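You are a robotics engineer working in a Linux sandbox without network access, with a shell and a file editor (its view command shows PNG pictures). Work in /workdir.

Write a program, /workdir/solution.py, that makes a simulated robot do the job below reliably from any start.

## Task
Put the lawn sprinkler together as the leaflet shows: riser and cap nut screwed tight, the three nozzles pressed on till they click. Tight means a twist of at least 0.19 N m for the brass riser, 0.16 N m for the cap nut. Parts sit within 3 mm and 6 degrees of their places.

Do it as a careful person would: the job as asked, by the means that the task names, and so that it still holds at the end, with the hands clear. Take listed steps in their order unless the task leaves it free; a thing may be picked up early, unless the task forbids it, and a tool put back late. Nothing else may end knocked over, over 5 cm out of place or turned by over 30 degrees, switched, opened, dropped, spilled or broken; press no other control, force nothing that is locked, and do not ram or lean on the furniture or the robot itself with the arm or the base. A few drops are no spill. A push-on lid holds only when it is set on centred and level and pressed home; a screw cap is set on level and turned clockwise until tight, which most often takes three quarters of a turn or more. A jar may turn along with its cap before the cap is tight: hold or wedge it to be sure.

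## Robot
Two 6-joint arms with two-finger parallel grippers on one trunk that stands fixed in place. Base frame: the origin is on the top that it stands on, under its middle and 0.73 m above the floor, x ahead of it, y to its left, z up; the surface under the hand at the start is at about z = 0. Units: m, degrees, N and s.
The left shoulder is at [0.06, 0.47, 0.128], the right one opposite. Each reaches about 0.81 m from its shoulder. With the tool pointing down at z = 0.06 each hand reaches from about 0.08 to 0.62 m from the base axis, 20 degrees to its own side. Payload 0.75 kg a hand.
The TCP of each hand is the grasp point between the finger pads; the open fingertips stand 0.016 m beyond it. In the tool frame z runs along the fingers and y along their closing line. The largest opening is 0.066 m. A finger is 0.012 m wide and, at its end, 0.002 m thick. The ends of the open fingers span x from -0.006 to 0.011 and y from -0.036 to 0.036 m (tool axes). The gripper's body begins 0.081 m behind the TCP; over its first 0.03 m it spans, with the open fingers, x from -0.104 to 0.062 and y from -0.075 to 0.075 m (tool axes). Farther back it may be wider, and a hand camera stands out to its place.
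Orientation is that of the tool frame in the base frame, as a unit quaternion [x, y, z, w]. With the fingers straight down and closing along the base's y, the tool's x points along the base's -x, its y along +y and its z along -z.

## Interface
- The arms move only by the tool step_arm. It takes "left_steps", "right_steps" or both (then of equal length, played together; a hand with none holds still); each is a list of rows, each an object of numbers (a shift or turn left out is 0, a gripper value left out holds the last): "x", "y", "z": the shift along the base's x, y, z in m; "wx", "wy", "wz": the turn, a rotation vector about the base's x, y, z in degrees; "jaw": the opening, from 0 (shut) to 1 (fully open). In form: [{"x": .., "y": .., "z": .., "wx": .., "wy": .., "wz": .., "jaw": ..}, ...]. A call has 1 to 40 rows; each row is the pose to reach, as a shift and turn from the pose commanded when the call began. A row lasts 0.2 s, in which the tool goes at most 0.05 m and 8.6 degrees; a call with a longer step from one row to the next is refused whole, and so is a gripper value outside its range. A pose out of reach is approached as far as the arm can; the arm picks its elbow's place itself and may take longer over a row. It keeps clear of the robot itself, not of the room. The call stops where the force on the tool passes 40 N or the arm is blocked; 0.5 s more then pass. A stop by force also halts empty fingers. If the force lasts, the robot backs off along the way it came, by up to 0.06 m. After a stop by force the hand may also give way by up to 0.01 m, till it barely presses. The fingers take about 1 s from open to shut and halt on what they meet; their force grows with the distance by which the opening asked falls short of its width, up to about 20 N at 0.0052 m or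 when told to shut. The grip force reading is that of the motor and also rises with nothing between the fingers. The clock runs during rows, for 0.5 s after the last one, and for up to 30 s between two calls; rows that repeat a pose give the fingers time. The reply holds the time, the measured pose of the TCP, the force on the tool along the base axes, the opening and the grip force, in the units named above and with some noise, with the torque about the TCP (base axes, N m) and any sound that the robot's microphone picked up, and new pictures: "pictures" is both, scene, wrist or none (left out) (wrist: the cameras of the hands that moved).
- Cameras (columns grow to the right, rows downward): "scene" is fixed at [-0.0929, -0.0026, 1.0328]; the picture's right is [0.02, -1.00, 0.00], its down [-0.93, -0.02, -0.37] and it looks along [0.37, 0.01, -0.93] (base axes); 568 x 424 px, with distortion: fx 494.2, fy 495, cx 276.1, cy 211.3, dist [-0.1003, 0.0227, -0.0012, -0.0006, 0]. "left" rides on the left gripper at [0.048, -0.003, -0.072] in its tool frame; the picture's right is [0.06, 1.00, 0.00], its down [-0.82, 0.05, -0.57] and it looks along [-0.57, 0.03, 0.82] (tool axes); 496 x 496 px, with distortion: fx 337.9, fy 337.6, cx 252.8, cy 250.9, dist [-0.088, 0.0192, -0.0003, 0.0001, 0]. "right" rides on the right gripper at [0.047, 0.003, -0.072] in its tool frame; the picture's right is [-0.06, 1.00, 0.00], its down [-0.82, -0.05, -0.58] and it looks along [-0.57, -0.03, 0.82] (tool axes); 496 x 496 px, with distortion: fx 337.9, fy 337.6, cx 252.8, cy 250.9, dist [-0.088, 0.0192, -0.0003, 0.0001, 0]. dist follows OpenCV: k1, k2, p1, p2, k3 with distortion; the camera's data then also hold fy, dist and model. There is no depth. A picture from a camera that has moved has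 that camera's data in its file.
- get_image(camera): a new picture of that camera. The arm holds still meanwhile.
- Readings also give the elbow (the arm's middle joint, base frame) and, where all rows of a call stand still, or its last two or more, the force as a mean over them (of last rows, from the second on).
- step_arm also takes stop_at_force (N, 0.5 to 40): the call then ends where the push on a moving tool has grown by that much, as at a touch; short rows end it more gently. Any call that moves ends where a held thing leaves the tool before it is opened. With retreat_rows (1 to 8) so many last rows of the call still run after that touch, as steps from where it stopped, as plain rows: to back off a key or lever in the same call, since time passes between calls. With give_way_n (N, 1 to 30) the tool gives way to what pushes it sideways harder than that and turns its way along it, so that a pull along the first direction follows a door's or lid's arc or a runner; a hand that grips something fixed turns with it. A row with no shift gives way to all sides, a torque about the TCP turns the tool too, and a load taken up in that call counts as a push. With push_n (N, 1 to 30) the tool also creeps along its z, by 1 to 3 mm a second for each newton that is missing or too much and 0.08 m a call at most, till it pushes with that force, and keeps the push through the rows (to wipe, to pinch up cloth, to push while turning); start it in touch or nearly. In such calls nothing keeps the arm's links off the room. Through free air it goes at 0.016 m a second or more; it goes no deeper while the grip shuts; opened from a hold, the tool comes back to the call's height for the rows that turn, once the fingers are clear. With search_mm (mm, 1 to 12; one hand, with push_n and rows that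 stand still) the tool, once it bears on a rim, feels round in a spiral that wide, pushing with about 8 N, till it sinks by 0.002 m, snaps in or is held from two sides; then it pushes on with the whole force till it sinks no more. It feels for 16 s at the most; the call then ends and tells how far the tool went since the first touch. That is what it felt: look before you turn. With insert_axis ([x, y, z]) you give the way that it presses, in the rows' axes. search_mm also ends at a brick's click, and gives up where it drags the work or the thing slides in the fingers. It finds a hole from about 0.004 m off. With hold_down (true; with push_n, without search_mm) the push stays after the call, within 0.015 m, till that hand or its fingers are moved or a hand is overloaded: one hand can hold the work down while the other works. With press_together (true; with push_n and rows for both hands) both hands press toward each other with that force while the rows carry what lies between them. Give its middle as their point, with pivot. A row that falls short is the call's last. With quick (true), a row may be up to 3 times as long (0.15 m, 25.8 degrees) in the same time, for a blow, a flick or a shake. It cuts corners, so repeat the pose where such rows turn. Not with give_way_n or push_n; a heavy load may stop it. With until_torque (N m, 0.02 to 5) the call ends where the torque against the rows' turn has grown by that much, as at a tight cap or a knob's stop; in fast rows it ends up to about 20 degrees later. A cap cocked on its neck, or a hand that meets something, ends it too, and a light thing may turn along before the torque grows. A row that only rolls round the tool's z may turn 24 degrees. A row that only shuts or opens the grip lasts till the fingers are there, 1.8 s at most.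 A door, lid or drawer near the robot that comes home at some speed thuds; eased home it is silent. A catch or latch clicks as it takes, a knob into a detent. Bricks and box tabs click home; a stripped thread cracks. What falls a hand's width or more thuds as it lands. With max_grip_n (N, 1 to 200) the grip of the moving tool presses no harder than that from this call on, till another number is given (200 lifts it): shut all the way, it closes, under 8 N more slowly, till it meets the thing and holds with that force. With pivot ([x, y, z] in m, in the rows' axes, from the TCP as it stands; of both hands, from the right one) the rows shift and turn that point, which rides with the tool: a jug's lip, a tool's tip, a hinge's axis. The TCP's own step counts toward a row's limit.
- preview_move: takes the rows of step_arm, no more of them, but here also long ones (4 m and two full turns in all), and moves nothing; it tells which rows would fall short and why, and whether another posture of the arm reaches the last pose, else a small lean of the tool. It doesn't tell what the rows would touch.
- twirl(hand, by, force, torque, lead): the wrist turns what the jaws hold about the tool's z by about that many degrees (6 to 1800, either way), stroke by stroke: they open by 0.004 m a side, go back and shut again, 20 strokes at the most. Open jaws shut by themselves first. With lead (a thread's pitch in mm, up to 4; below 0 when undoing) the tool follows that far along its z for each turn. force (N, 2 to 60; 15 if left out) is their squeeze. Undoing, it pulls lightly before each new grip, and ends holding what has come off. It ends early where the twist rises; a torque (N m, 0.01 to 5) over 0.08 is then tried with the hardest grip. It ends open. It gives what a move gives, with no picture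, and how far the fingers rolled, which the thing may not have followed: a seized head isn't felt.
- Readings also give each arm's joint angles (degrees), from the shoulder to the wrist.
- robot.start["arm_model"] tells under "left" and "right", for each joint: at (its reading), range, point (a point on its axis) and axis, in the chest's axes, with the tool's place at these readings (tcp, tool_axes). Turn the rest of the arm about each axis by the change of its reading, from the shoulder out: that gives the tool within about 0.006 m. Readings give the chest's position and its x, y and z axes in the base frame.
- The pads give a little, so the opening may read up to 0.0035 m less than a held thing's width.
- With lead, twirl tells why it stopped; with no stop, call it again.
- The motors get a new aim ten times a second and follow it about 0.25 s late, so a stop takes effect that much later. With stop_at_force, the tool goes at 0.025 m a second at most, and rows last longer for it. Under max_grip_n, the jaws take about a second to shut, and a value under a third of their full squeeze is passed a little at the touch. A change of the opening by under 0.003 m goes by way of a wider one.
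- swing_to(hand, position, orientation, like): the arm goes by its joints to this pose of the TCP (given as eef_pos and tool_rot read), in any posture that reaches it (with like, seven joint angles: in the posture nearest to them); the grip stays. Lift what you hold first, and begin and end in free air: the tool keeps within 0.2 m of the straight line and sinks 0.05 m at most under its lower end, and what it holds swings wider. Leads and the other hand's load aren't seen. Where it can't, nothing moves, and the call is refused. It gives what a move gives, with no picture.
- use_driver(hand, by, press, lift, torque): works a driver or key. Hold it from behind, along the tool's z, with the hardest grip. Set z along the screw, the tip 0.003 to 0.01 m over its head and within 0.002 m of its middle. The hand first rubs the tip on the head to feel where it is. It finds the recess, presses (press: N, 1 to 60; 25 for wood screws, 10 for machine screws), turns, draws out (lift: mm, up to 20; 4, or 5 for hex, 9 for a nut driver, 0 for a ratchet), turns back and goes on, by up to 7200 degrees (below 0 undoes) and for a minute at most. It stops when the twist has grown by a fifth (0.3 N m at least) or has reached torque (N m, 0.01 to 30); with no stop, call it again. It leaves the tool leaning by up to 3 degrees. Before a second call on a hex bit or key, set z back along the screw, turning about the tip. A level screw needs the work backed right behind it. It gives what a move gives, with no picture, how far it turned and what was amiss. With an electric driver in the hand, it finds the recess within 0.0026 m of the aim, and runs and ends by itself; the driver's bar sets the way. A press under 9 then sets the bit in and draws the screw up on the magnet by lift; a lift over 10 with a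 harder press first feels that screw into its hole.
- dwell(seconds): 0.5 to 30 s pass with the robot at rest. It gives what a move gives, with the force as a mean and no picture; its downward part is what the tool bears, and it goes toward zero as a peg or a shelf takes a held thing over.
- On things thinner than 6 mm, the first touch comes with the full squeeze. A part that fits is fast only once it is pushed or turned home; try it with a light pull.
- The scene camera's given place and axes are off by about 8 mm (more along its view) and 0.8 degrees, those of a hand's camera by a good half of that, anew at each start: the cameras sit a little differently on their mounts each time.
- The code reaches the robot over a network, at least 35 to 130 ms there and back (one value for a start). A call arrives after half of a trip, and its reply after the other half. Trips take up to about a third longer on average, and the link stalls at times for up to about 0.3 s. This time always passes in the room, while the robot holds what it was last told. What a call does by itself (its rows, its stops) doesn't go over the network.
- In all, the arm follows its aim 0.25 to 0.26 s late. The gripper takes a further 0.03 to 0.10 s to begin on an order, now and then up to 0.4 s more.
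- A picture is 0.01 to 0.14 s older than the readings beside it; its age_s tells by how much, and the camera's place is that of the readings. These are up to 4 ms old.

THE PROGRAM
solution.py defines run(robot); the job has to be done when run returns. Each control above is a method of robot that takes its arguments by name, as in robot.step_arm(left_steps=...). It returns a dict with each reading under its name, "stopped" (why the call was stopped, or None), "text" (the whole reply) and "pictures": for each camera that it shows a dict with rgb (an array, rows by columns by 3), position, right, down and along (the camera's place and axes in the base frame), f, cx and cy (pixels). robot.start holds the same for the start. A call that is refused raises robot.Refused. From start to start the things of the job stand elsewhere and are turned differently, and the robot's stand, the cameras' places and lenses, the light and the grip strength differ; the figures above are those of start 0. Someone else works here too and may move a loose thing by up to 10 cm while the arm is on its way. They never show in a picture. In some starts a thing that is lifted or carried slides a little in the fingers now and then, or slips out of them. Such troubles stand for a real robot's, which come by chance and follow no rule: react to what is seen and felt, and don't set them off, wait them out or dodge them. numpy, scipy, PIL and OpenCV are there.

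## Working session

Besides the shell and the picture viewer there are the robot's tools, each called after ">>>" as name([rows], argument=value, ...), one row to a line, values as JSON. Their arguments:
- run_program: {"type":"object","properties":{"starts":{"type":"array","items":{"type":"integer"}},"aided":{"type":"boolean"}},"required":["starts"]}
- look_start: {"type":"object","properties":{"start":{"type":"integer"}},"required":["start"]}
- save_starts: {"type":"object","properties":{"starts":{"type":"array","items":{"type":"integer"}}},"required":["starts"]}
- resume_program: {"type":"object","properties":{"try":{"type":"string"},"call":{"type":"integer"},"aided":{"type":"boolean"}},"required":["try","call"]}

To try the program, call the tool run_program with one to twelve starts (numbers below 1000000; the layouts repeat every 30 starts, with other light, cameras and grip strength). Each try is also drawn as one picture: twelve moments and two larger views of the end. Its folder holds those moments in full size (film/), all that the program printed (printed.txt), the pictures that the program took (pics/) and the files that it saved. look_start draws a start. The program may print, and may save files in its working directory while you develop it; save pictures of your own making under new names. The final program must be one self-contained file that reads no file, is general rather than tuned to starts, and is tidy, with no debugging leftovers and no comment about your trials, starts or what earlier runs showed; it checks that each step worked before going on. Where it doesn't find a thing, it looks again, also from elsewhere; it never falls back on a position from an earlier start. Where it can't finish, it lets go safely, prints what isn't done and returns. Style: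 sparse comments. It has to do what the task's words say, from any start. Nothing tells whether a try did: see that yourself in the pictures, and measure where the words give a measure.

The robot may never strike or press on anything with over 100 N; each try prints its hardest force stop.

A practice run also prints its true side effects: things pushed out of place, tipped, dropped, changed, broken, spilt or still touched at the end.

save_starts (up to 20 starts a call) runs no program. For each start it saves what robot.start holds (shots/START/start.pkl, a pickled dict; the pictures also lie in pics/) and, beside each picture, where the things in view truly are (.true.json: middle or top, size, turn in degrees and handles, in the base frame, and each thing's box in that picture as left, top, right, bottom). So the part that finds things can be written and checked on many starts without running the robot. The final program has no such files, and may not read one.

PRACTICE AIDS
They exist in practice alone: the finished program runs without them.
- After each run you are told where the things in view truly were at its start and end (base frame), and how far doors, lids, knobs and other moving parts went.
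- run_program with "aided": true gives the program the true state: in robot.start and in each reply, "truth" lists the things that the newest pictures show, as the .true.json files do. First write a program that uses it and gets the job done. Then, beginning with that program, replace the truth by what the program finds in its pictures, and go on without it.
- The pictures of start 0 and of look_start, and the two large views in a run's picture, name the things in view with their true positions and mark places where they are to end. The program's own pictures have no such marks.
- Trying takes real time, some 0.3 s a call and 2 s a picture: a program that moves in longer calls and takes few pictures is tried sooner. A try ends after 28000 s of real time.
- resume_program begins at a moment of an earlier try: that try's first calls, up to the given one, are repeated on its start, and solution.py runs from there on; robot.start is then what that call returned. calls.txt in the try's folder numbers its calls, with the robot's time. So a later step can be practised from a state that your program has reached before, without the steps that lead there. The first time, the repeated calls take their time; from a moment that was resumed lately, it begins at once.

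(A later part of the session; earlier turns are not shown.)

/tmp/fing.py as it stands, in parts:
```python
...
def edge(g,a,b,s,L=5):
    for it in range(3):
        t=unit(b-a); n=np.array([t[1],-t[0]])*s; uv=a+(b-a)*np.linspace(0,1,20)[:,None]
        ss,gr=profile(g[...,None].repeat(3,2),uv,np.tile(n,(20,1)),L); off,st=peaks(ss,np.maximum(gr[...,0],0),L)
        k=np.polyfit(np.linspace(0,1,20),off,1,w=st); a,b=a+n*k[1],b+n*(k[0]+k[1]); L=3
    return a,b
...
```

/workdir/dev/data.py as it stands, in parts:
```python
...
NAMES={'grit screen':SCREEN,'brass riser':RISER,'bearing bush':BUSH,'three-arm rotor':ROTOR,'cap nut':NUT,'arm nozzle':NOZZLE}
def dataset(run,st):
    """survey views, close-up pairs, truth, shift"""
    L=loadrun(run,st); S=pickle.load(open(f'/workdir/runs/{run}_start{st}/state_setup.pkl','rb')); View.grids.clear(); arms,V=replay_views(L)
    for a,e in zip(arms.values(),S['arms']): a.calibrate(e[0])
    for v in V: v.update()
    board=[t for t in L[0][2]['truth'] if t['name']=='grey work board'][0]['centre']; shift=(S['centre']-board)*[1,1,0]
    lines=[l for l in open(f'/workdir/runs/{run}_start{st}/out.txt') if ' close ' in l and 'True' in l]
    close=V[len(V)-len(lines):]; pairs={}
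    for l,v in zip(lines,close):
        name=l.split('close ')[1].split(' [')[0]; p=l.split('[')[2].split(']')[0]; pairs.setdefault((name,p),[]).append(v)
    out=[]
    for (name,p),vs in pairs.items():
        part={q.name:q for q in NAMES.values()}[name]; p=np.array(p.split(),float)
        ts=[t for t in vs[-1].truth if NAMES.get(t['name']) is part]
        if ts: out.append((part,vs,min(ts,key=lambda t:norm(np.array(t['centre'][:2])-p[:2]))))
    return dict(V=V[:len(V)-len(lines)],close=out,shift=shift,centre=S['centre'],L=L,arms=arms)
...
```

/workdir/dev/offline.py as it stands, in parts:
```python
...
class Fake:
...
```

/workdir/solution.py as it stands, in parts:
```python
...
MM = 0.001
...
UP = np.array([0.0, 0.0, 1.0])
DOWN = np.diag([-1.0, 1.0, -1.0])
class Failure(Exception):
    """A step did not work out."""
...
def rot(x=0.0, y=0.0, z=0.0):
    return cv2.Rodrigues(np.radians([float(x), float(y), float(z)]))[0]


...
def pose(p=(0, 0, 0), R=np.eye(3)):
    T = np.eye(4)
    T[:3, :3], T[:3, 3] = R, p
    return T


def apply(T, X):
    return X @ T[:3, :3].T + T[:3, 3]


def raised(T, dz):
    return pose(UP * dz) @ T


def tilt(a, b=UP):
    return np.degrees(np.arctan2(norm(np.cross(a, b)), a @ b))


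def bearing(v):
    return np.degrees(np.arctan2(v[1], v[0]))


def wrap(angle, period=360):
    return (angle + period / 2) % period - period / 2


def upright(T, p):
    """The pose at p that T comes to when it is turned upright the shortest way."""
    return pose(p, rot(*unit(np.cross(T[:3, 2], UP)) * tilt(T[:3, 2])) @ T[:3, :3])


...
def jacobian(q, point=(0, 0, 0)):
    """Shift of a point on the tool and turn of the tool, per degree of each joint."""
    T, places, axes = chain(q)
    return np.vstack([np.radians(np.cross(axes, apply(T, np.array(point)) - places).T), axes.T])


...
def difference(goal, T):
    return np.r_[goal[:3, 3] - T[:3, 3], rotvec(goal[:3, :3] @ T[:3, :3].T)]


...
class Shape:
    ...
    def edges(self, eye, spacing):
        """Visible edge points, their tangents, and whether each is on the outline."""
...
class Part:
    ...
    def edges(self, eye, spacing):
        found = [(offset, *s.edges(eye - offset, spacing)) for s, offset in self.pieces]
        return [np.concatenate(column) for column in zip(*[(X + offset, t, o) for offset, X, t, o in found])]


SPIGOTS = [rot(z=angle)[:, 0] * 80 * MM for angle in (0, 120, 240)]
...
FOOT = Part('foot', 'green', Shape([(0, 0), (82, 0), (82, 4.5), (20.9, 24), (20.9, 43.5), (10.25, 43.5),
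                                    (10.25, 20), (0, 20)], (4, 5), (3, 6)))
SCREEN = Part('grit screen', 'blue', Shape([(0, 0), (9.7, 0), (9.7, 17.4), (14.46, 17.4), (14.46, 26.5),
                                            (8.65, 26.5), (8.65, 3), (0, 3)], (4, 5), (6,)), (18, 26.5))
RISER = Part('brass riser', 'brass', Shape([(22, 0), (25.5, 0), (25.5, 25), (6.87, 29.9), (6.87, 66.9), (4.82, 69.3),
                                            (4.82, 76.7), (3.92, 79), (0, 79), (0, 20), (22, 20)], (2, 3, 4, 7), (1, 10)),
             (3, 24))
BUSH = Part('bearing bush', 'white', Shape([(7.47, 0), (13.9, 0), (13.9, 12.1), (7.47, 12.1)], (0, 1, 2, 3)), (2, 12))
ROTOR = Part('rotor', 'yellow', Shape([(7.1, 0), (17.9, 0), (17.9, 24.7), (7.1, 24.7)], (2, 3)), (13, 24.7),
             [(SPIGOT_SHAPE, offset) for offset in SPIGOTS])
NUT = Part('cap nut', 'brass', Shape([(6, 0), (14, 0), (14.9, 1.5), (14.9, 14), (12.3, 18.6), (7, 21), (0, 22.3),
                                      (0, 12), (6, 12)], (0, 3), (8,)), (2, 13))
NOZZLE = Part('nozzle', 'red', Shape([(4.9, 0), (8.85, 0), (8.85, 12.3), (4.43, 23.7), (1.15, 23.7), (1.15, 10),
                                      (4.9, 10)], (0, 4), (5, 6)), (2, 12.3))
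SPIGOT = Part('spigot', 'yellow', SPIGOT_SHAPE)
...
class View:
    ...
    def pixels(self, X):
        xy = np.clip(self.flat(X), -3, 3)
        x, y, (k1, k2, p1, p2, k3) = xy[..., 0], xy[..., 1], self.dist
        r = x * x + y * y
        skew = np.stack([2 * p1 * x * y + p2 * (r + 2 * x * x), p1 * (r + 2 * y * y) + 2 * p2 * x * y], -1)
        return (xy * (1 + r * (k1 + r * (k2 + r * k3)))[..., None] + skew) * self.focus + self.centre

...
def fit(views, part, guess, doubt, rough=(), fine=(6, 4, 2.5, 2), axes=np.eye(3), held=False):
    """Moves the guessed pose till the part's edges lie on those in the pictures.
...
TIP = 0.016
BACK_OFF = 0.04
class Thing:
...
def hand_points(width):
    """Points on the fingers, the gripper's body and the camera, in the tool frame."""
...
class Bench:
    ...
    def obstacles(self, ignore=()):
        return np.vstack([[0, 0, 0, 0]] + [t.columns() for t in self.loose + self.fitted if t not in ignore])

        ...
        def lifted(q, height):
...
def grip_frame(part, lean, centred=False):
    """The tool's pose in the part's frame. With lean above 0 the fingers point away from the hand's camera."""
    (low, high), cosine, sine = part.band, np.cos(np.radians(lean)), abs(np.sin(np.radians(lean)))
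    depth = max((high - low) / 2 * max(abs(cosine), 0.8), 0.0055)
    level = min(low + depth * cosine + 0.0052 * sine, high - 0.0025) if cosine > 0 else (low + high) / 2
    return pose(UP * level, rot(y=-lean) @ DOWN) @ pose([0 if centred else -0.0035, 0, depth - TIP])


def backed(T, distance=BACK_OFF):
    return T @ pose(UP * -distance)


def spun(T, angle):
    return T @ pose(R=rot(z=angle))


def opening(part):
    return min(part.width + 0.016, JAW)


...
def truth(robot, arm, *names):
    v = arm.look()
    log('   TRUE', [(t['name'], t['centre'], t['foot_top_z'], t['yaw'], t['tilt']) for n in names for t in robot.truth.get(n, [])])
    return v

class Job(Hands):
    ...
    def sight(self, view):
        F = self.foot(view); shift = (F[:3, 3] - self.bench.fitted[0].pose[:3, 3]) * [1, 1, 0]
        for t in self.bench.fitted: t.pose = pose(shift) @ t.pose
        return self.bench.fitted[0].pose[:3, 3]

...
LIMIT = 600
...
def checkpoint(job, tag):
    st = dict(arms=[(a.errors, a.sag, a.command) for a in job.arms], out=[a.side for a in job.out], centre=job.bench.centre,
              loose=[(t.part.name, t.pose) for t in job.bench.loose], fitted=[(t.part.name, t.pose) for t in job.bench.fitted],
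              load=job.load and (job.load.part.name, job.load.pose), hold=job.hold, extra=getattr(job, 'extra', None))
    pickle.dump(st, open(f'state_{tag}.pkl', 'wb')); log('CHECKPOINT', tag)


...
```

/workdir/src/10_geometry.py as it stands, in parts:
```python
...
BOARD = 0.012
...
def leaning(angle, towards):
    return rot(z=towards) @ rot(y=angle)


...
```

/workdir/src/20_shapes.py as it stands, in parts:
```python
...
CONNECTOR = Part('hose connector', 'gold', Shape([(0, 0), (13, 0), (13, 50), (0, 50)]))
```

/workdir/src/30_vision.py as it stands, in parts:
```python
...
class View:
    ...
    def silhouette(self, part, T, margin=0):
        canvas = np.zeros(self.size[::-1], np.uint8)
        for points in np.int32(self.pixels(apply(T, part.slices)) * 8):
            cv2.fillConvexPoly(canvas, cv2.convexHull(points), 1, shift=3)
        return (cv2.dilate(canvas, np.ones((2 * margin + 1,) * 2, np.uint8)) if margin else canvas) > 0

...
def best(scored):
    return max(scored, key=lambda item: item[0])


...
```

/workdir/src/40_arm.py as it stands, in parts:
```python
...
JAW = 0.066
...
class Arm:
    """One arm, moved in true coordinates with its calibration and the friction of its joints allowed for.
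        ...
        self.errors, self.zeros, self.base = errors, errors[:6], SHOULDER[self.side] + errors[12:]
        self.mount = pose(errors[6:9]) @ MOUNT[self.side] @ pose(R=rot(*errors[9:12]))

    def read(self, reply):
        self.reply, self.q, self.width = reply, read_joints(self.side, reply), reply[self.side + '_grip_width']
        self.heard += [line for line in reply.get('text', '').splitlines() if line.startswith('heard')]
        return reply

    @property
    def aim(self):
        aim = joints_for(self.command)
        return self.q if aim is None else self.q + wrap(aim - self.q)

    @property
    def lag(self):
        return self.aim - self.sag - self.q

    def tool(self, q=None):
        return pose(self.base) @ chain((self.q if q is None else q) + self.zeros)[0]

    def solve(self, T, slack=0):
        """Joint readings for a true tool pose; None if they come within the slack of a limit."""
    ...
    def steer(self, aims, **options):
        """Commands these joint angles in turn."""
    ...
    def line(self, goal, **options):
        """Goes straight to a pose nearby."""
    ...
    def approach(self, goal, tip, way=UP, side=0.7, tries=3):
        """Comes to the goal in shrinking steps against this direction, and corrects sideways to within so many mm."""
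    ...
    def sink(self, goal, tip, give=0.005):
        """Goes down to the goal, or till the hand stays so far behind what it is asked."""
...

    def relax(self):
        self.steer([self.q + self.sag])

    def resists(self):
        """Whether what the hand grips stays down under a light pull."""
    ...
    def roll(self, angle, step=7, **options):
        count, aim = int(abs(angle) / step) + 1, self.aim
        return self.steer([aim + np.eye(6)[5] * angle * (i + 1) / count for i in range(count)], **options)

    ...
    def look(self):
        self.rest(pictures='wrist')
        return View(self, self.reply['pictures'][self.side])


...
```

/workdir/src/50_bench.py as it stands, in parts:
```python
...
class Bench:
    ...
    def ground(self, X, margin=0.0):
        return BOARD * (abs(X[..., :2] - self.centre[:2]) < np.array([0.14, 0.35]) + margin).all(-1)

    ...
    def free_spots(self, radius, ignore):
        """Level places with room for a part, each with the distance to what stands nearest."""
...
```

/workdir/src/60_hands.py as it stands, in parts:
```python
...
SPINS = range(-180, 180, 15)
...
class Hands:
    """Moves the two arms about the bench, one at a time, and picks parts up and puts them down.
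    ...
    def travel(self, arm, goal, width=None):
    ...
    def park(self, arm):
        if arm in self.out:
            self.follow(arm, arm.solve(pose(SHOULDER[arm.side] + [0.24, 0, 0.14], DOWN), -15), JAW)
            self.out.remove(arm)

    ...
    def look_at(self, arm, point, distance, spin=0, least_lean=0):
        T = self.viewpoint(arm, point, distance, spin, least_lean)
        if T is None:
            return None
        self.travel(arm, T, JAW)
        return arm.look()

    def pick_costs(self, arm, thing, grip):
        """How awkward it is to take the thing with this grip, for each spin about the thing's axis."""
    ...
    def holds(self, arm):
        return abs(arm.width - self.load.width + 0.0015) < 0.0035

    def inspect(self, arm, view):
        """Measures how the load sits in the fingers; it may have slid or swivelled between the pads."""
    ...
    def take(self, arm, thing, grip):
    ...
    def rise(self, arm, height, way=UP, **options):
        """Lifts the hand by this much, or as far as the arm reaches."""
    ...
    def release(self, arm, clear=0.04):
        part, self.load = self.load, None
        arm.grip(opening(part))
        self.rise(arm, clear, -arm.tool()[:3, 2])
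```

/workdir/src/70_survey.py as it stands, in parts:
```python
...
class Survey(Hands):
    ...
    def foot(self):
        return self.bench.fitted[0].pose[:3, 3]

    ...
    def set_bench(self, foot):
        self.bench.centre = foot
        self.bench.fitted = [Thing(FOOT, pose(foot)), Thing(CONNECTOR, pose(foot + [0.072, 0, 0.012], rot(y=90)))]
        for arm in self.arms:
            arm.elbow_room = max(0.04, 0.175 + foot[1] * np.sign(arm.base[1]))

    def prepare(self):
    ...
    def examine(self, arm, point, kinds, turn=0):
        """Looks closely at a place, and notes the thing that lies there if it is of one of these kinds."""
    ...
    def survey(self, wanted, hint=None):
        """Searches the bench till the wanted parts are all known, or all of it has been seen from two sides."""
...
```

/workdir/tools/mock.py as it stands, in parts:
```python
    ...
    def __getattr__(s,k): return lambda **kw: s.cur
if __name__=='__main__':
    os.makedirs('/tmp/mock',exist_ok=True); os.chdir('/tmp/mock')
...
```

```bash
cd /workdir; cat > src/75_plan.py <<'E'
# ---------------------------------------------------------------- planning

HOVER = 0.03


class Step:
    """A part's way home. The heights are those of its lower end, given in mm over the foot's and kept from the seat.

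    top: what it must pass over. entry: where the fit gets close. inside: below this it is in. aim: for the hand.
    """

    def __init__(self, part, seat, top, entry, inside, aim, torque=0):
        self.part, self.seat, self.torque = part, seat * MM, torque
        self.top, self.entry, self.inside, self.aim = (np.array([top, entry, inside, aim]) - seat) * MM


STEPS = [Step(SCREEN, 26, 43.5, 43.5, 33, 25.5), Step(RISER, 31.6, 52.6, 43.5, 40.5, 35.5, torque=0.19),
         Step(BUSH, 61.6, 110.6, 100, 80, 61), Step(ROTOR, 73.4, 110.6, 100, 85, 73),
         Step(NUT, 99.8, 110.6, 110.6, 112, 107.5, torque=0.16), *[Step(NOZZLE, 86.1, 95.4, 95.4, 88.6, 80)] * 3]


def cheapest(options):
    return min([(np.inf, None), *options], key=lambda option: option[0])


class Planner(Survey):
    """Chooses hands, grips and resting places.

    bare: the spigots that have no nozzle yet. setbacks: how often the present step has gone wrong.
    """

    def __init__(self, robot):
        super().__init__(robot)
        self.bare, self.setbacks = [0, 1, 2], 0

    @property
    def rotor(self):
        return self.bench.fitted[5]

    def targets(self, step):
        return list(self.bare) if step.part is NOZZLE else [0]

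    def place(self, step, target):
        out = self.rotor.pose[:3, :3] @ SPIGOTS[target] if step.part is NOZZLE else 0
        return pose(self.foot + UP * step.seat + out)

    def put_costs(self, arm, step, target, hold):
        """How awkward it is to fit a part that is held like this, for each spin about the part's axis."""
        points, columns = hand_points(opening(step.part)), self.bench.obstacles()
        poses = [spun(self.place(step, target), spin) @ inv(hold) for spin in SPINS]
        return np.array([self.bench.cost(arm, [raised(T, max(step.aim, 0) + 0.008), raised(T, step.top + HOVER)],
                                         points, columns) for T in poses])

    def endings(self, step):
        """The ways to fit a part: arm, grip, and the cost for each spin with which the part may be taken."""
        found = []
        for arm in self.arms:
            for lean in (0, 10, 20, 30):
                grip = grip_frame(step.part, lean)
                costs = np.min([self.put_costs(arm, step, target, inv(grip)) for target in self.targets(step)], 0)
                costs = costs.min() if step.part.round else np.tile(costs.reshape(3, -1).min(0), 3)
                if np.isfinite(costs).any():
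                    found.append((arm, grip, costs + lean / 10 * (1 + self.setbacks)))
        return found

    def best_pick(self, thing, ways):
        """The cheapest of these ways to take the thing: cost, and (arm, thing, grip)."""
        options = []
        for arm, grip, further in ways:
            costs = self.pick_costs(arm, thing, grip) + further
            options.append((costs.min(), (arm, thing, pose(R=rot(z=SPINS[costs.argmin()])) @ grip)))
        return cheapest(options)

    def spots(self, arm, thing, endings):
        """A few free places in this arm's reach, each with the cost of fitting an upright part from there."""
        def stretch(arm, spot):
            return 25 * max(0, abs(norm((spot - arm.base)[:2]) - 0.35) - 0.1)

        def guess(spot, room):
            onward = min(stretch(taker, spot) + np.min(costs) for taker, _, costs in endings)
            return stretch(arm, spot) + onward + 60 * max(0, 0.07 - room) + 2 * norm(spot - thing.middle)

        found = []
        radius = norm(thing.part.points[:, :2], axis=1).max()
        for spot, _ in sorted(self.bench.free_spots(radius, [thing]), key=lambda item: guess(*item))[:40]:
            if len(found) < 5 and all(norm(spot - other) > 0.035 for _, other in found):
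                cost = self.best_pick(Thing(thing.part, pose(spot)), endings)[0]
                found += [(cost, spot)] * int(cost < np.inf)
        return found

    def best_rest(self, arm, part, hold, spots, limit=np.inf):
        """The cheapest way to set a held part down, upright if at all possible: cost, and the tool's pose."""
        def penalty(angle):
            left = tilt(rot(y=angle) @ DOWN @ hold[:3, 2])
            return abs(angle) / 30 + (left / 8 if left < 27 else 12 + abs(left - 95) / 8 if left < 120 else 30)

        points, columns, found = hand_points(opening(part)), self.bench.obstacles(), (limit, None)
        for angle in sorted(np.arange(-60, 61, 5), key=penalty):
            for further, spot in spots:
                if penalty(angle) + further < found[0] - 0.3:
                    T = pose(R=rot(y=angle) @ DOWN)
                    T = pose(-apply(T @ hold, UP * part.band.mean())) @ T
                    T = raised(T, -apply(T @ hold, part.points)[:, 2].min())
                    poses = [spun(pose(spot), spin) @ T for spin in SPINS]
                    found = cheapest([found] + [(self.bench.cost(arm, [T, backed(T), raised(T, HOVER)], points, columns)
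                                                 + penalty(angle) + further, T) for T in poses])
        return found

    def best_shift(self, thing, endings, limit):
        """The cheapest way to move the thing to where it is easier to fit: cost, and (arm, thing, grip)."""
        found = (limit, None)
        for arm in self.arms:
            leans = range(-120, 121, 10) if thing.part.round else range(-30, 31, 10)
            picks = [(lean, *self.best_pick(thing, [(arm, grip_frame(thing.part, lean), 0)])) for lean in leans]
            picks = sorted((pick for pick in picks if pick[1] < found[0]), key=lambda pick: abs(pick[0]))
            spots = self.spots(arm, thing, endings) if picks else []
            for _, cost, way in picks:
                rest, T = self.best_rest(arm, thing.part, inv(way[2]), spots, found[0] - cost)
                if T is not None:
                    found = (cost + rest, way)
        return found

    def plan(self, step):
        """How to take a part for this step next, and whether it can then go straight to its place."""
        things = [thing for thing in self.bench.loose if thing.part is step.part]
        if not things:
            raise Failure(f'no {step.part.name} was found')
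        endings = self.endings(step)
        if not endings:
            raise Failure(f'the place of the {step.part.name} is out of reach')
        cost, way = cheapest(self.best_pick(thing, endings) for thing in things)
        shift = cheapest(self.best_shift(thing, endings, cost - 4) for thing in things)[1] if cost > 5 else None
        if shift is None and way is None:
            self.bench.loose.remove(things[0])
            raise Failure(f'the fingers cannot get at the {step.part.name}')
        self.log('plan', step.part.name, cost, 'shift' if shift else 'direct', (shift or way)[0].side, tilt(-(shift or way)[2][:3, 2]))
        return shift or way, shift is None


E
cat > src/80_job.py <<'E'
# ---------------------------------------------------------------- the job

STROKE = 135
RETRY_OFFSETS = np.array([[0, 0, 0], [0, 0, 0], [-1, 0, 0], [1, 0, 0], [0, 1, 0], [0, -1, 0]]) * 0.7 * MM


class Job(Planner):
    """Fits the parts in their order.

    caught: the load is on its place and must not be lifted. clicked: the spigot on which a nozzle has just clicked.
    hint: where to look first for a lost part.
    """

    def __init__(self, robot):
        super().__init__(robot)
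        self.done, self.caught, self.clicked, self.hint = 0, False, None, None

    def about_axis(self, angle):
        return spun(pose(self.foot), angle) @ pose(-self.foot)

    def note_turn(self, target, point):
        """Turns the rotor and what is on it till this spigot is in line with the point."""
        turn = self.about_axis(bearing(point - self.foot) - bearing(self.rotor.pose[:3, :3] @ SPIGOTS[target]))
        for thing in self.bench.fitted[5:]:
            thing.pose = turn @ thing.pose

    def find_spigot(self, view, target):
        view.hidden = view.hidden | view.silhouette(self.load, view.tool @ self.hold, 3)
        expected = self.rotor.pose @ pose(SPIGOTS[target])
        for span in (7.5, 25):
            share, T = best(fit([view], SPIGOT, self.about_axis(angle) @ expected, (1.5, 1.5, 0.4, 0.3, 0.3, 1))
                            for angle in np.arange(-span, span + 1, 2.5))
            if share > 0.48:
                break
        self.note('spigot', view, SPIGOT, T, share, expected)
        if share < 0.42:
            raise Failure('a spigot is not where it was')
        self.note_turn(target, T[:3, 3])
        return T[:3, 3]

    def overview(self):
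        """Looks at the whole sprinkler and brings its place and the rotor's turn up to date."""
        for arm in sorted(self.arms, key=lambda arm: norm(arm.base - self.foot) - 0.15 * (arm in self.out)):
            height = 0.09 if self.done > 3 else 0.05
            view = self.look_at(arm, self.foot + UP * height, 0.22, (0, 60, -60)[self.setbacks % 3], 10)
            if view:
                break
        else:
            raise Failure('the sprinkler is out of sight')
        self.sight(view)
        if self.done > 3:
            share, T = best(fit([view], ROTOR, spun(self.rotor.pose, angle), (0.7, 0.7, 0.5, 0.3, 0.3, 4), fine=(8, 5, 3, 2))
                            for angle in range(-60, 60, 4))
            self.note('rotor', view, ROTOR, T, share, self.rotor.pose)
            taken, red = [k for k in range(3) if k not in self.bare], view.colour('red')

            def redness(T):
                return sum(red[view.silhouette(NOZZLE, T @ pose(SPIGOTS[k] + UP * 0.0127))].sum() for k in taken)

            self.note_turn(0, apply(max((spun(T, angle) for angle in (0, 120, -120)), key=redness), SPIGOTS[0]))
        return view

    def perch(self, step, target, view):
        """The part's pose if the view shows it on its place or a little over it."""
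        place, part = self.place(step, target), step.part
        guesses = [raised(place, height) for height in np.arange(0, step.top + 0.002, 0.004)]
        if part in (ROTOR, NOZZLE):
            guesses = [self.about_axis(angle) @ T for T in guesses[::1 if part.round else 2] for angle in (0, 3, -3, 6, -6)]
        colour, fits = view.colour(part.colour), []
        for guess in guesses:
            share, T = fit([view], part, guess, (0.7, 0.7, 2, 0.7, 0.7, 3), fine=(7, 4, 2.5, 2))
            fits.append((share - 1.5 * (T[2, 3] - place[2, 3]), T))
        share, T = best(fits)
        shown = view.silhouette(part, T) & ~view.hidden
        coloured = colour[shown].mean() if shown.any() else 0
        self.note('perch', view, part, T, share, place)
        self.log('coloured', coloured)
        return T if share > 0.42 and (coloured > 0.3 or part is BUSH) else None

    def confirm(self, step, view):
        """Whether this step's part sits on its place. One that is only perched there counts as loose again."""
        del self.bench.fitted[self.done + 2:]
        for target in [self.clicked] if self.clicked is not None else self.targets(step):
            place, T = self.place(step, target), self.perch(step, target, view)
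            if T is None:
                continue
            thing, height = Thing(step.part, T), T[2, 3] - place[2, 3]
            self.bench.loose = [other for other in self.bench.loose if norm(other.middle - thing.middle) > 0.015]
            if step.part is NOZZLE:
                self.note_turn(target, T[:3, 3])
                home, place = target == self.clicked, self.place(step, target)
            else:
                home = tilt(T[:3, 2]) < 4 and height < (step.inside if step.torque else 0.0028)
            if home:
                thing.pose = upright(T, place[:3, 3] + UP * max(height, 0) * bool(step.torque))
            (self.bench.fitted if home else self.bench.loose).append(thing)
            return home
        return False

    def lift(self, arm, thing, grip):
        self.hint = thing.middle
        self.take(arm, thing, grip)
        if self.rise(arm, HOVER):
            raise Failure('the arm was ' + arm.reply['stopped'])
        self.inspect(arm, arm.look())

    def set_down(self, arm, step):
        """Puts the load on a free spot and looks how it came to rest."""
        part = self.load
        spots = self.spots(arm, Thing(part, arm.tool() @ self.hold), self.endings(step))
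        for _ in range(3):
            cost, T = self.best_rest(arm, part, self.hold, spots)
            if T is None:
                raise Failure(f'there is no room for the {part.name}')
            self.log('rest', cost, T[:3, 3], tilt(-T[:3, 2]), tilt((T @ self.hold)[:3, 2]))
            planned = T @ self.hold
            self.travel(arm, raised(T, HOVER))
            self.inspect(arm, arm.look())
            if tilt(planned[:3, 2], (T @ self.hold)[:3, 2]) < 6:
                break
        T = raised(T, apply(planned, part.points)[:, 2].min() - apply(T @ self.hold, part.points)[:, 2].min())
        arm.approach(raised(T, 0.004), self.hold[:3, 3], side=3, tries=1)
        arm.sink(raised(T, -0.001), self.hold[:3, 3], give=0.003)
        self.hint = Thing(part, T @ self.hold).middle
        self.release(arm)
        self.examine(arm, self.hint, [part])

    def carry(self, arm, step):
        """Brings the load over the place that suits the way it is held, and returns that target."""
        options = [(cost, (target, spin)) for target in self.targets(step)
                   for cost, spin in zip(self.put_costs(arm, step, target, self.hold), SPINS)
                   if step.part.round or spin % 120 == 0]
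        choice = cheapest(options)[1]
        if choice is None or tilt(-self.hold[:3, 2]) > 42:
            raise Failure(f'the {step.part.name} has shifted in the fingers')
        target, spin = choice
        self.travel(arm, raised(spun(self.place(step, target), spin), step.top + HOVER) @ inv(self.hold))
        return target

    def take_aim(self, arm, step, target):
        """The tool's pose at which the load would be seated, from a new picture of both."""
        view = arm.look()
        T = self.inspect(arm, view)
        if step.part is NOZZLE:
            return upright(T, self.find_spigot(view, target) + UP * 0.0127) @ inv(self.hold)
        self.sight(view)
        T = upright(T, self.place(step, target)[:3, 3])
        return (T if step.part.round else spun(T, -wrap(bearing(T[:3, 0]), 120))) @ inv(self.hold)

    def seat(self, arm, step):
        """Lowers the load onto its place till it is in, and returns the target that it is on."""
        target = self.carry(arm, step)
        for offset in RETRY_OFFSETS:
            for height, side, tries in ((step.top + 0.016, 2.5, 1), (step.entry + 0.005, 0.6, 3)):
                goal, tip = self.take_aim(arm, step, target), self.hold[:3, 3]
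                goal = pose(rot(z=arm.q[0]) @ offset) @ goal
                miss = arm.miss(goal, tip)
                if norm(miss[:2]) > 0.02 or norm(miss[3:]) > 15 or arm.solve(raised(goal, height), -2) is None:
                    target = self.carry(arm, step)
                    break
                arm.approach(raised(goal, height), tip, side=side, tries=tries)
            else:
                arm.heard.clear()
                arm.sink(raised(goal, step.aim), tip)
                T = self.inspect(arm, arm.look())
                off = T[:3, 3] - apply(goal, tip)
                self.log('SEAT', step.part.name, off * 1e3, 'inside', step.inside * 1e3, 'tilt', tilt(T[:3, 2]))
                inside = off[2] < step.inside and norm(off[:2]) < 0.006 and tilt(T[:3, 2]) < (4 if step.torque else 9)
                if arm.clicked or inside and (step.part is not NUT or arm.resists()):
                    self.caught = True
                    return target
                self.rise(arm, step.top + HOVER - off[2])
        raise Failure(f'the {step.part.name} would not go on')

    def press(self, arm, step, target):
        """Presses the nozzle on till it clicks, then takes back the turn that this gave the rotor."""
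        for _ in range(8):
            if arm.clicked or arm.push(0.003, self.hold[:3, 3]):
                break
        arm.relax()
        if not arm.clicked:
            raise Failure('the nozzle did not click')
        self.clicked = target
        T = self.inspect(arm, arm.look())
        turn = -wrap(bearing(T[:3, 3] - self.foot), 120)
        self.log('rotor turned', -turn)
        goal = self.about_axis(turn) @ raised(arm.tool(), self.place(step, target)[2, 3] - T[2, 3])
        if 1.5 < abs(turn) < 20 and arm.solve(goal) is not None:
            arm.line(goal, touching=True)
        self.note_turn(target, apply(arm.tool(), self.hold[:3, 3]))

    def put(self, step):
        """Brings a part to its place and lets go of it there. Returns a view of the result."""
        for _ in range(5):
            self.survey([later.part for later in STEPS[self.done:]], self.hint)
            (arm, thing, grip), direct = self.plan(step)
            self.lift(arm, thing, grip)
            if direct:
                break
            self.set_down(arm, step)
        else:
            raise Failure(f'the {step.part.name} could not be taken in the right way')
        target = self.seat(arm, step)
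        if step.part is NOZZLE:
            self.press(arm, step, target)
        self.bench.fitted.append(Thing(step.part, arm.tool() @ self.hold))
        self.release(arm, max(BACK_OFF, step.top + 0.012))
        view = arm.look()
        if step.part is not NOZZLE:
            self.sight(view)
        return view

    def stroke(self, arm, step):
        """Turns the gripped part as far as the wrist goes; tells whether it came tight."""
        for _ in range(4):
            if arm.aim[5] > STROKE - 5 or not arm.roll(STROKE - arm.aim[5], 6, until_torque=0.12):
                break
            for _ in range(16):
                twist = arm.twist()
                self.log('twist', twist, arm.q[5], arm.lag[5])
                if twist > step.torque + 0.14:
                    break
                arm.roll(1.5)
            if twist > step.torque + 0.08:
                return True
        return False

    def screw(self, step):
        """Screws the seated part down, stroke by stroke, till it is tight on its seat."""
        def over(arm, roll):
            T = raised(self.bench.fitted[-1].pose, 0.0015) @ grip_frame(step.part, 0, centred=True)
            q = arm.solve(T, -30)
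            return T if q is None else spun(T, roll - q[5])

        def cost(arm):
            poses = [over(arm, 0), raised(over(arm, 0), 0.02)]
            return self.bench.cost(arm, poses, hand_points(JAW), self.bench.obstacles(self.bench.fitted)) - (arm in self.out)

        arm, tight = min(self.arms, key=cost), False
        starts = [raised(over(arm, -STROKE), height) for height in (0.04, 0.033, 0.026)]
        self.travel(arm, next((T for T in starts if arm.solve(T) is not None), starts[-1]), opening(step.part))
        for _ in range(18):
            view = arm.look()
            self.sight(view)
            if not self.confirm(step, view):
                raise Failure(f'the {step.part.name} is not on its thread')
            if tight and self.bench.fitted[-1].pose[2, 3] < self.place(step, 0)[2, 3] + 0.003:
                return self.rise(arm, BACK_OFF)
            arm.roll(-STROKE - arm.aim[5], 22)
            arm.approach(over(arm, -STROKE), UP * TIP)
            arm.grip(0)
            if abs(arm.width - step.part.width) > 0.005:
                raise Failure(f'the fingers missed the {step.part.name}')
            tight = self.stroke(arm, step)
            arm.relax()
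            arm.grip(opening(step.part))
        raise Failure(f'the {step.part.name} did not come tight')

    def recover(self, step):
        """Empties the hand: lets go of a load that is on its place, and sets any other down."""
        arm = self.out[0]
        arm.relax()
        arm.rest(rows=4)
        if self.load and not self.holds(arm):
            self.hint = arm.tool()[:3, 3] * [1, 1, 0]
        elif self.load and not self.caught:
            try:
                return self.set_down(arm, step)
            except Failure as trouble:
                print('While setting a part down:', trouble)
                if self.load and self.holds(arm):
                    return None
        self.load = None
        arm.grip(max(arm.width, opening(step.part)))
        return self.rise(arm, BACK_OFF, -arm.tool()[:3, 2])

    def install(self, step):
        self.clicked = None
        for self.setbacks in range(9):
            try:
                if self.setbacks:
                    self.recover(step)
                self.caught = False
                if self.load:
                    continue
                if not (self.setbacks and self.confirm(step, self.overview())):
                    if self.clicked is not None and self.setbacks < 4:
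                        continue
                    self.clicked = None
                    if not self.confirm(step, self.put(step)):
                        raise Failure(f'the {step.part.name} is not seen on its place')
                if step.torque:
                    self.screw(step)
                if step.part is NOZZLE:
                    self.bare.remove(self.clicked)
                self.done += 1
                return
            except (Failure, self.arms[0].robot.Refused) as trouble:
                print(f'Setback with the {step.part.name}:', trouble)
                self.log('SETBACK', step.part.name, trouble)
        raise Failure(f'the {step.part.name} could not be fitted')

    def leave(self):
        """Lets go of whatever is still held, low over the bench, and takes the hands away."""
        if self.load:
            self.recover(STEPS[self.done])
        if self.load:
            arm = self.out[0]
            drop = apply(arm.tool() @ self.hold, self.load.points)[:, 2].min()
            arm.sink(raised(arm.tool(), -drop), self.hold[:3, 3])
            self.release(arm)
        for arm in self.arms:
            self.park(arm)


def run(robot):
    job = Job(robot)
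    try:
        job.prepare()
        for step in STEPS:
            job.install(step)
            job.checkpoint()
    except (Failure, robot.Refused) as trouble:
        print('Stopped:', trouble)
    try:
        job.leave()
    except (Failure, robot.Refused) as trouble:
        print('The hands could not be taken clear:', trouble)
    left = [step.part.name for step in STEPS[job.done:]]
    print('Not fitted: ' + ', '.join(left) if left else 'The sprinkler is assembled.')
E
python3 - <<'E'
import re
p='/workdir/src/40_arm.py'; s=open(p).read()
s=s.replace('''    def relax(self):
        self.steer([self.q + self.sag])
''','''    def push(self, depth, tip):
        return self.steer([self.aim + np.linalg.solve(jacobian(self.q, tip), [0, 0, -depth, 0, 0, 0])])

    def relax(self):
        self.steer([self.q + self.sag])
''')
s=s.replace('''    @property
    def lag(self):''','''    @property
    def clicked(self):
        return any('snap' in sound or 'click' in sound for sound in self.heard)

    @property
    def lag(self):''')
open(p,'w').write(s)
p='/workdir/src/60_hands.py'; s=open(p).read()
s=s.replace('''        part, self.load = self.load, None
        arm.grip(opening(part))''','''        part, self.load = self.load, None
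        arm.relax()
        arm.grip(opening(part))''')
open(p,'w').write(s)
E
cat > dev/hooks.py <<'E'


# ================= dev only =================
import pickle, sys, os, time
np.set_printoptions(precision=2, suppress=True, linewidth=200)
LOG = []; OUT = open('out.txt', 'w'); NOTES = []; VIEWS = []


class Rec:
    def __init__(s, robot):
        s.r = robot; s.start = robot.start; s.Refused = robot.Refused; LOG.append(('start', None, robot.start)); s.truth = {}
        s.keep(robot.start)
    def keep(s, rep):
        for name in {t['name'] for t in rep.get('truth') or []}:
            s.truth[name] = [t for t in rep['truth'] if t['name'] == name]
    def __getattr__(s, name):
        def f(**kw):
            rep = getattr(s.r, name)(**kw); LOG.append((name, kw, rep)); s.keep(rep)
            t = rep.get('text', '')
            extra = [l for l in t.split('\n') if l.startswith(('heard', 'stopped')) or (l and 'pictures' not in kw and not l.startswith(('time_s', 'left_', 'right_', 'chest', 'left joints', 'right joints', 'truth', 'taken')))]
            if extra: log('   text:', ' | '.join(extra)[:400])
            return rep
        return f


def log(*a):
    print(f'[{len(LOG) - 1} {LOG[-1][2].get("time_s", 0):.0f}s]', *[round(float(x), 4) if isinstance(x, float) else x for x in a], file=OUT, flush=True)


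def _note(self, tag, view, part, T, share, guess=None):
    if T is None: return log(tag, part.name, 'NONE')
    d = difference(T, guess) * [1e3, 1e3, 1e3, 1, 1, 1] if guess is not None else ''
    tr = [t for t in LOG[-1][2].get('truth') or [] if t['name'] == TRUE.get(part)]
    tr = min(tr, key=lambda t: norm(t['centre'][:2] - T[:2, 3])) if tr and tag != 'cal' else None
    log(tag, part.name, 'share %.2f' % share, 'pos', T[:3, 3] * 1e3, 'tilt %.1f' % tilt(T[:3, 2]), 'moved', d, f"TRUE {tr['centre'][:2]} {tr['foot_top_z'][0]} t{tr['tilt']} y{tr['yaw']:.0f}" if tr else '')
    VIEWS.append(dict(call=len(LOG) - 1, tag=tag, part=part.name, T=T, share=share, guess=guess, side=view.arm.side, errors=view.arm.errors, cast=view.arm.cast, hold=self.hold,
                      load=self.load and self.load.name, fitted=[(t.part.name, t.pose) for t in self.bench.fitted], loose=[(t.part.name, t.pose) for t in self.bench.loose]))
    sc = 3; im = np.clip((view.rgb[:, :, ::-1] / 255.) ** 0.7 * 255, 0, 255).astype(np.uint8)
    im = cv2.resize(im, None, fx=sc, fy=sc, interpolation=cv2.INTER_CUBIC)
    eye = apply(inv(T), view.eye); X, t, o = part.edges(eye, norm(eye) / 338 * 4); uv = view.pixels(apply(T, X))
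    if not len(uv): return
    for q, k in zip(uv, o): cv2.circle(im, tuple(np.round(((q + .5) * sc - .5) * 16).astype(int)), 22, (0, 255, 0) if k else (255, 0, 255), -1, cv2.LINE_AA, 4)
    uv = np.clip(uv, 0, 495); c = (uv.min(0) + uv.max(0)) / 2; r = np.ptp(uv, axis=0).max() / 2 + 22
    im = cv2.resize(cv2.getRectSubPix(im, (int(r * 2 * sc),) * 2, tuple(c * sc)), (200, 200), interpolation=cv2.INTER_AREA)
    cv2.putText(im, f'{len(LOG) - 1} {tag} {share:.2f}', (3, 13), 0, 0.45, (0, 255, 255), 1); NOTES.append((len(LOG) - 1, tag, im))


def _trace(self, goal, tip, way):
    e = self.miss(goal, tip); u = rot(z=-self.q[0]); left = -e[:3] @ way
    log('   step left %.1f' % (left * 1e3), 'side', (u @ (e[:3] + left * way))[:2] * 1e3, 'turn', u @ e[3:], 'F', self.reply[self.side + '_ft_force'])


Arm.trace = _trace
Arm.log = staticmethod(log)
Hands.note = _note
Hands.log = staticmethod(log)
PARTS = {p.name: p for p in (FOOT, SCREEN, RISER, BUSH, ROTOR, NUT, NOZZLE, CONNECTOR, SPIGOT)}
TRUE = {FOOT: 'sprinkler foot', SCREEN: 'grit screen', RISER: 'brass riser', BUSH: 'bearing bush', ROTOR: 'three-arm rotor', NUT: 'cap nut', NOZZLE: 'arm nozzle'}


def _checkpoint(job):
    log('CHECKPOINT', job.done)


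Job.checkpoint = _checkpoint


def _finish():
    pickle.dump(LOG, open('log.pkl', 'wb')); pickle.dump((NOTES, VIEWS), open('notes.pkl', 'wb'))


_inner_run = run


def run(robot):
    import threading, signal, traceback
    def late(*a): raise KeyboardInterrupt('watchdog')
    try:
        signal.signal(signal.SIGALRM, late); signal.alarm(int(LIMIT))
    except Exception as e:
        print('no alarm', e)
    def kill():
        threading.Event().wait(LIMIT + 45); sys.stdout.flush(); os._exit(3)
    threading.Thread(target=kill, daemon=True).start()
    t0 = time.time()
    try:
        _inner_run(Rec(robot))
    except BaseException:
        log(traceback.format_exc()); print(traceback.format_exc()[-700:])
    finally:
        print('calls', len(LOG), 'real %.0f' % (time.time() - t0), 'cpu %.0f' % time.process_time()); _finish()
E
cat > dev/build.sh <<'E'
#!/bin/bash
# usage: build.sh LIMIT [extra.py...]
cd /workdir; L=$1; shift; cat src/[1-8]*.py "$@" dev/hooks.py > solution.py; echo -e "\n\nLIMIT = $L" >> solution.py; python3 -m py_compile solution.py
E
dev/build.sh 2000; du -sh runs; df -h /workdir | tail -1
```

```text
921M	runs
/dev/vda        252G  2.4G   79G   3% /
```

```bash
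cd /workdir; cat > dev/plantest.py <<'E'
exec(open('/workdir/dev/data.py').read())
np.set_printoptions(precision=3)
Hands.log=staticmethod(lambda *a:None)
def layout(st,dirn):
    th={}
    for c in ('scene','left','right'):
        for t in json.load(open(f'/workdir/shots/{st}/pics/000_{c}.true.json'))['things']:
            th[(t['name'],tuple(round(x,2) for x in t['centre'][:2]))]=t
    job=Job(Fake(pickle.load(open(f'/workdir/shots/{st}/start.pkl','rb'))))
    c=np.array([t for t in th.values() if t['name']=='grey work board'][0]['centre']); c[2]=BOARD; job.set_bench(c)
    for t in th.values():
        part=NAMES.get(t['name'])
        if not part: continue
        p=np.array(t['centre']); R=np.eye(3)
        if part is ROTOR: R=rot(z=t['yaw']-44+26.4); p=p+rot(z=t['yaw']-44)@[-.003,-.0155,0]
        if t['tilt']>2:
            d=p[:2]-c[:2]; edge=np.abs(np.abs(d)-[.14,.35]); ax=edge.argmin()
            tw=bearing(np.eye(3)[ax]*np.sign(d[ax])) if t['tilt']<50 else t['yaw']+dirn
            R=leaning(t['tilt'],tw)@R
        T=pose(R=R); P=apply(T,part.points); mid=(P.min(0)+P.max(0))/2
        if t['tilt']>2: p[:2]-=mid[:2]
        z=t['foot_top_z'][0]; z=BOARD*(z>.006) if t['tilt']<50 or 1 else z
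        if t['tilt']>50: z=job.bench.ground(np.array(t['centre']))
        T[:3,3]=[p[0],p[1],z-P[:,2].min()]; job.bench.loose.append(Thing(part,T))
    return job
def simulate(st,dirn=0):
    job=layout(st,dirn); out=[]; t0=time.time()
    for step in STEPS:
        txt=step.part.name[-5:]+':'
        if not any(t.part is step.part for t in job.bench.loose): txt+='(unseen)'
        else:
          for _ in range(5):
            try: (arm,thing,grip),direct=job.plan(step)
            except Failure as e: txt+='FAIL '+str(e); break
            job.bench.loose.remove(thing); hold=inv(grip)
            txt+=f"{arm.side[0].upper()}{tilt(-grip[:3,2]):.0f}"+(f"t{tilt(thing.pose[:3,2]):.0f}" if tilt(thing.pose[:3,2])>2 else '')
            if direct:
                opts=[(c,k) for k in job.targets(step) for c,s in zip(job.put_costs(arm,step,k,hold),SPINS) if step.part.round or s%120==0]
                c,k=cheapest(opts); txt+=f'({c:.1f})'
                if step.part is NOZZLE: job.bare.remove(k)
                break
            spots=job.spots(arm,Thing(thing.part,raised(thing.pose,.03)),job.endings(step)); c,T=job.best_rest(arm,thing.part,hold,spots)
            if T is None: txt+='NOREST'; break
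            P=T@hold; left=tilt(P[:3,2]); txt+=f'>[{P[0,3]:.2f},{P[1,3]:.2f} tool{tilt(-T[:3,2]):.0f} left{left:.0f}]'
            g=job.bench.ground(P[:3,3])
            if left<27: P=upright(P,np.r_[P[:2,3],g])
            job.bench.loose.append(Thing(thing.part,P))
        job.bench.fitted.append(Thing(step.part,job.place(step,k if step.part is NOZZLE else 0))); out.append(txt)
        if step.torque:
            T=raised(job.bench.fitted[-1].pose,step.aim+.003)@grip_frame(step.part,0,True)
            cs=[]
            for a in job.arms:
                q=a.solve(T,-30); U=T if q is None else spun(T,-q[5]); cs.append(job.bench.cost(a,[U,raised(U,.02)],hand_points(JAW),job.bench.obstacles(job.bench.fitted)))
            if min(cs)>3: out.append('SCREW %.1f'%min(cs))
        job.done+=1
    print(st,'y%.2f'%job.foot[1],' '.join(out),'%.0fs'%(time.time()-t0),flush=True)
if __name__=='__main__':
    for a in sys.argv[1:]:
        st,_,d=a.partition(':'); simulate(int(st),int(d or 0))
E
export OMP_NUM_THREADS=1; (timeout 550 python3 dev/plantest.py $(seq 0 2 29) > /tmp/p0.txt 2>&1 &); timeout 550 python3 dev/plantest.py $(seq 1 2 29) > /tmp/p1.txt 2>&1; sleep 10; cat /tmp/p0.txt /tmp/p1.txt | sort -n
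```

```text
                             ~~~~~~~~^^^^^^^^^^^^^^^^^^^^^
               ~~~~~~~~~~~~~~~~~~~~~~~~~~~~~~~~~~~~~~~~~~~~~~~~~~~~~~~~^^^
    c=np.array([t for t in th.values() if t['name']=='grey work board'][0]['centre']); c[2]=BOARD; job.set_bench(c)
    job=layout(st,dirn); out=[]; t0=time.time()
    st,_,d=a.partition(':'); simulate(int(st),int(d or 0))
  File "/workdir/dev/plantest.py", line 10, in layout
  File "/workdir/dev/plantest.py", line 27, in simulate
  File "/workdir/dev/plantest.py", line 59, in <module>
0 y0.03 creen:L10(0.0) riser:R10t20(2.0)  bush:R20(0.0) rotor:L0(0.6) p nut:R20(0.0) ozzle:R0(2.0) ozzle:R30(2.0) ozzle:R30(2.0) 4s
IndexError: list index out of range
Traceback (most recent call last):
1 y0.03 creen:L0(0.0) riser:R10(2.0)  bush:L0(0.3) rotor:L0(0.6) p nut:R20(0.0) ozzle:R0(2.0) ozzle:R30(2.0) ozzle:FAIL the fingers cannot get at the nozzle 3s
2 y-0.02 creen:R0(0.0) riser:R0t21(2.0)  bush:R0(1.0) rotor:L20(0.0) p nut:R10(0.0) ozzle:R0(2.0) ozzle:R30(2.0) ozzle:R20(2.0) 4s
3 y0.03 creen:R10(0.0) riser:R100t111>[0.16,-0.24 tool5 left95]L40t95>[0.17,0.22 tool40 left0]L0(2.0)  bush:R20(0.0) rotor:L0(0.6) p nut:R20(0.0) ozzle:R0(2.0) ozzle:L0(2.0) ozzle:R30(2.0) 6s
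4 y0.13 creen:R0>[0.17,-0.05 tool0 left0]L0(0.0) riser:L10(2.0)  bush:R30t37>[0.17,-0.05 tool30 left0]L0(0.0) rotor:L0(0.0) p nut:L0(0.0) ozzle:L20(2.0) ozzle:R20(2.0) ozzle:R0>[0.17,0.01 tool0 left0]L0(2.0) 7s
5 y0.03 creen:L0(0.0) riser:R10(2.0)  bush:R20(0.0) rotor:L0(0.6) p nut:R20(0.0) ozzle:R0(2.0) ozzle:R30(2.0) ozzle:R120t112>[0.20,-0.19 tool25 left95]R70t95>[0.17,-0.17 tool55 left15]L20(2.0) 4s
7 y-0.07 creen:R0(0.0) riser:R0(2.0)  bush:R0(0.0) rotor:L30(0.1) p nut:R10(0.0) ozzle:R0(2.0) ozzle:R0(2.1) ozzle:R20(2.0) 3s
9 y0.13 creen:L0(0.0) riser:L10(2.0)  bush:R40>[0.17,0.07 tool35 left5]L0(0.0) rotor:L0(0.0) p nut:R20>[0.15,-0.08 tool20 left0]L0(0.0) ozzle:L10(2.0) ozzle:L20(2.0) ozzle:L0(2.0) 5s
11 y-0.02 creen:R0(0.0) riser:R0(2.0)  bush:R0(1.0) rotor:L20(0.2) p nut:R10(0.0) ozzle:R0(2.0) ozzle:R20(2.0) ozzle:R80t112>[0.46,-0.26 tool15 left95]R70t95>[0.43,-0.29 tool55 left15]R20(2.0) 5s
13 y-0.02 creen:R0(0.0) riser:L120t111>[0.17,0.06 tool25 left95]L70t95>[0.43,0.28 tool50 left20]L10(2.0)  bush:R0(1.0) rotor:L20(0.3) p nut:R20(0.0) ozzle:R0(2.0) ozzle:R20(2.0) ozzle:R0>[0.43,-0.29 tool0 left0]R20(2.0) 8s
15 y0.13 creen:L0(0.0) riser:L30(2.0)  bush:R20>[0.17,-0.05 tool20 left0]L0(0.0) rotor:L0(0.0) p nut:L20(0.0) ozzle:L0(2.0) ozzle:L0(2.0) ozzle:R0>[0.17,0.01 tool0 left0]L0(2.0) 7s
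17 y-0.02 creen:R0(0.0) riser:R0(2.0)  bush:R0(1.0) rotor:L20(0.3) p nut:R10(0.0) ozzle:R0(2.0) ozzle:R10(2.5) ozzle:R30(2.0) 3s
19 y0.08 creen:R0>[0.17,0.01 tool0 left0]L0(0.0) riser:L10t15(2.0)  bush:L10(0.0) rotor:L0(0.0) p nut:R30(0.0) ozzle:R0(2.8) ozzle:R0>[0.17,0.01 tool0 left0]L0(2.0) ozzle:R20>[0.17,0.01 tool20 left0]L0(2.7) 8s
21 y0.03 creen:R10(0.0) riser:R10(2.0)  bush:R20(0.0) rotor:L0(0.6) p nut:L10(0.0) ozzle:R0(2.0) ozzle:L0(2.0) ozzle:R30(2.0) 2s
23 y0.03 creen:L0(0.0) riser:R10(2.0)  bush:L0(0.3) rotor:L0(0.6) p nut:R90t87>[0.44,-0.23 tool5 left95]R60t95>[0.39,-0.23 tool40 left20]R20(0.0) ozzle:R0(2.0) ozzle:R0>[0.17,0.04 tool0 left0]L0(2.0) ozzle:L90t112>[0.20,0.03 tool5 left95]L60t95>[0.17,0.07 tool35 left25]L10(2.7) 14s
25 y0.03 creen:R10(0.0) riser:R30(2.0)  bush:R20(0.0) rotor:L0(0.6) p nut:R20(0.0) ozzle:R0(2.0) ozzle:L20(2.0) ozzle:R30(2.0) 4s
27 y0.03 creen:R10(0.0) riser:R10(2.0)  bush:R20(0.0) rotor:L0(0.6) p nut:L0(0.3) ozzle:R0(2.0) ozzle:R30(2.0) ozzle:R30(2.0) 4s
29 y0.03 creen:R30(2.0) riser:R10(2.0)  bush:R20(0.0) rotor:L0(0.6) p nut:R30(0.0) ozzle:R0(2.0) ozzle:L0(2.0) ozzle:R30(2.0) 4s
```

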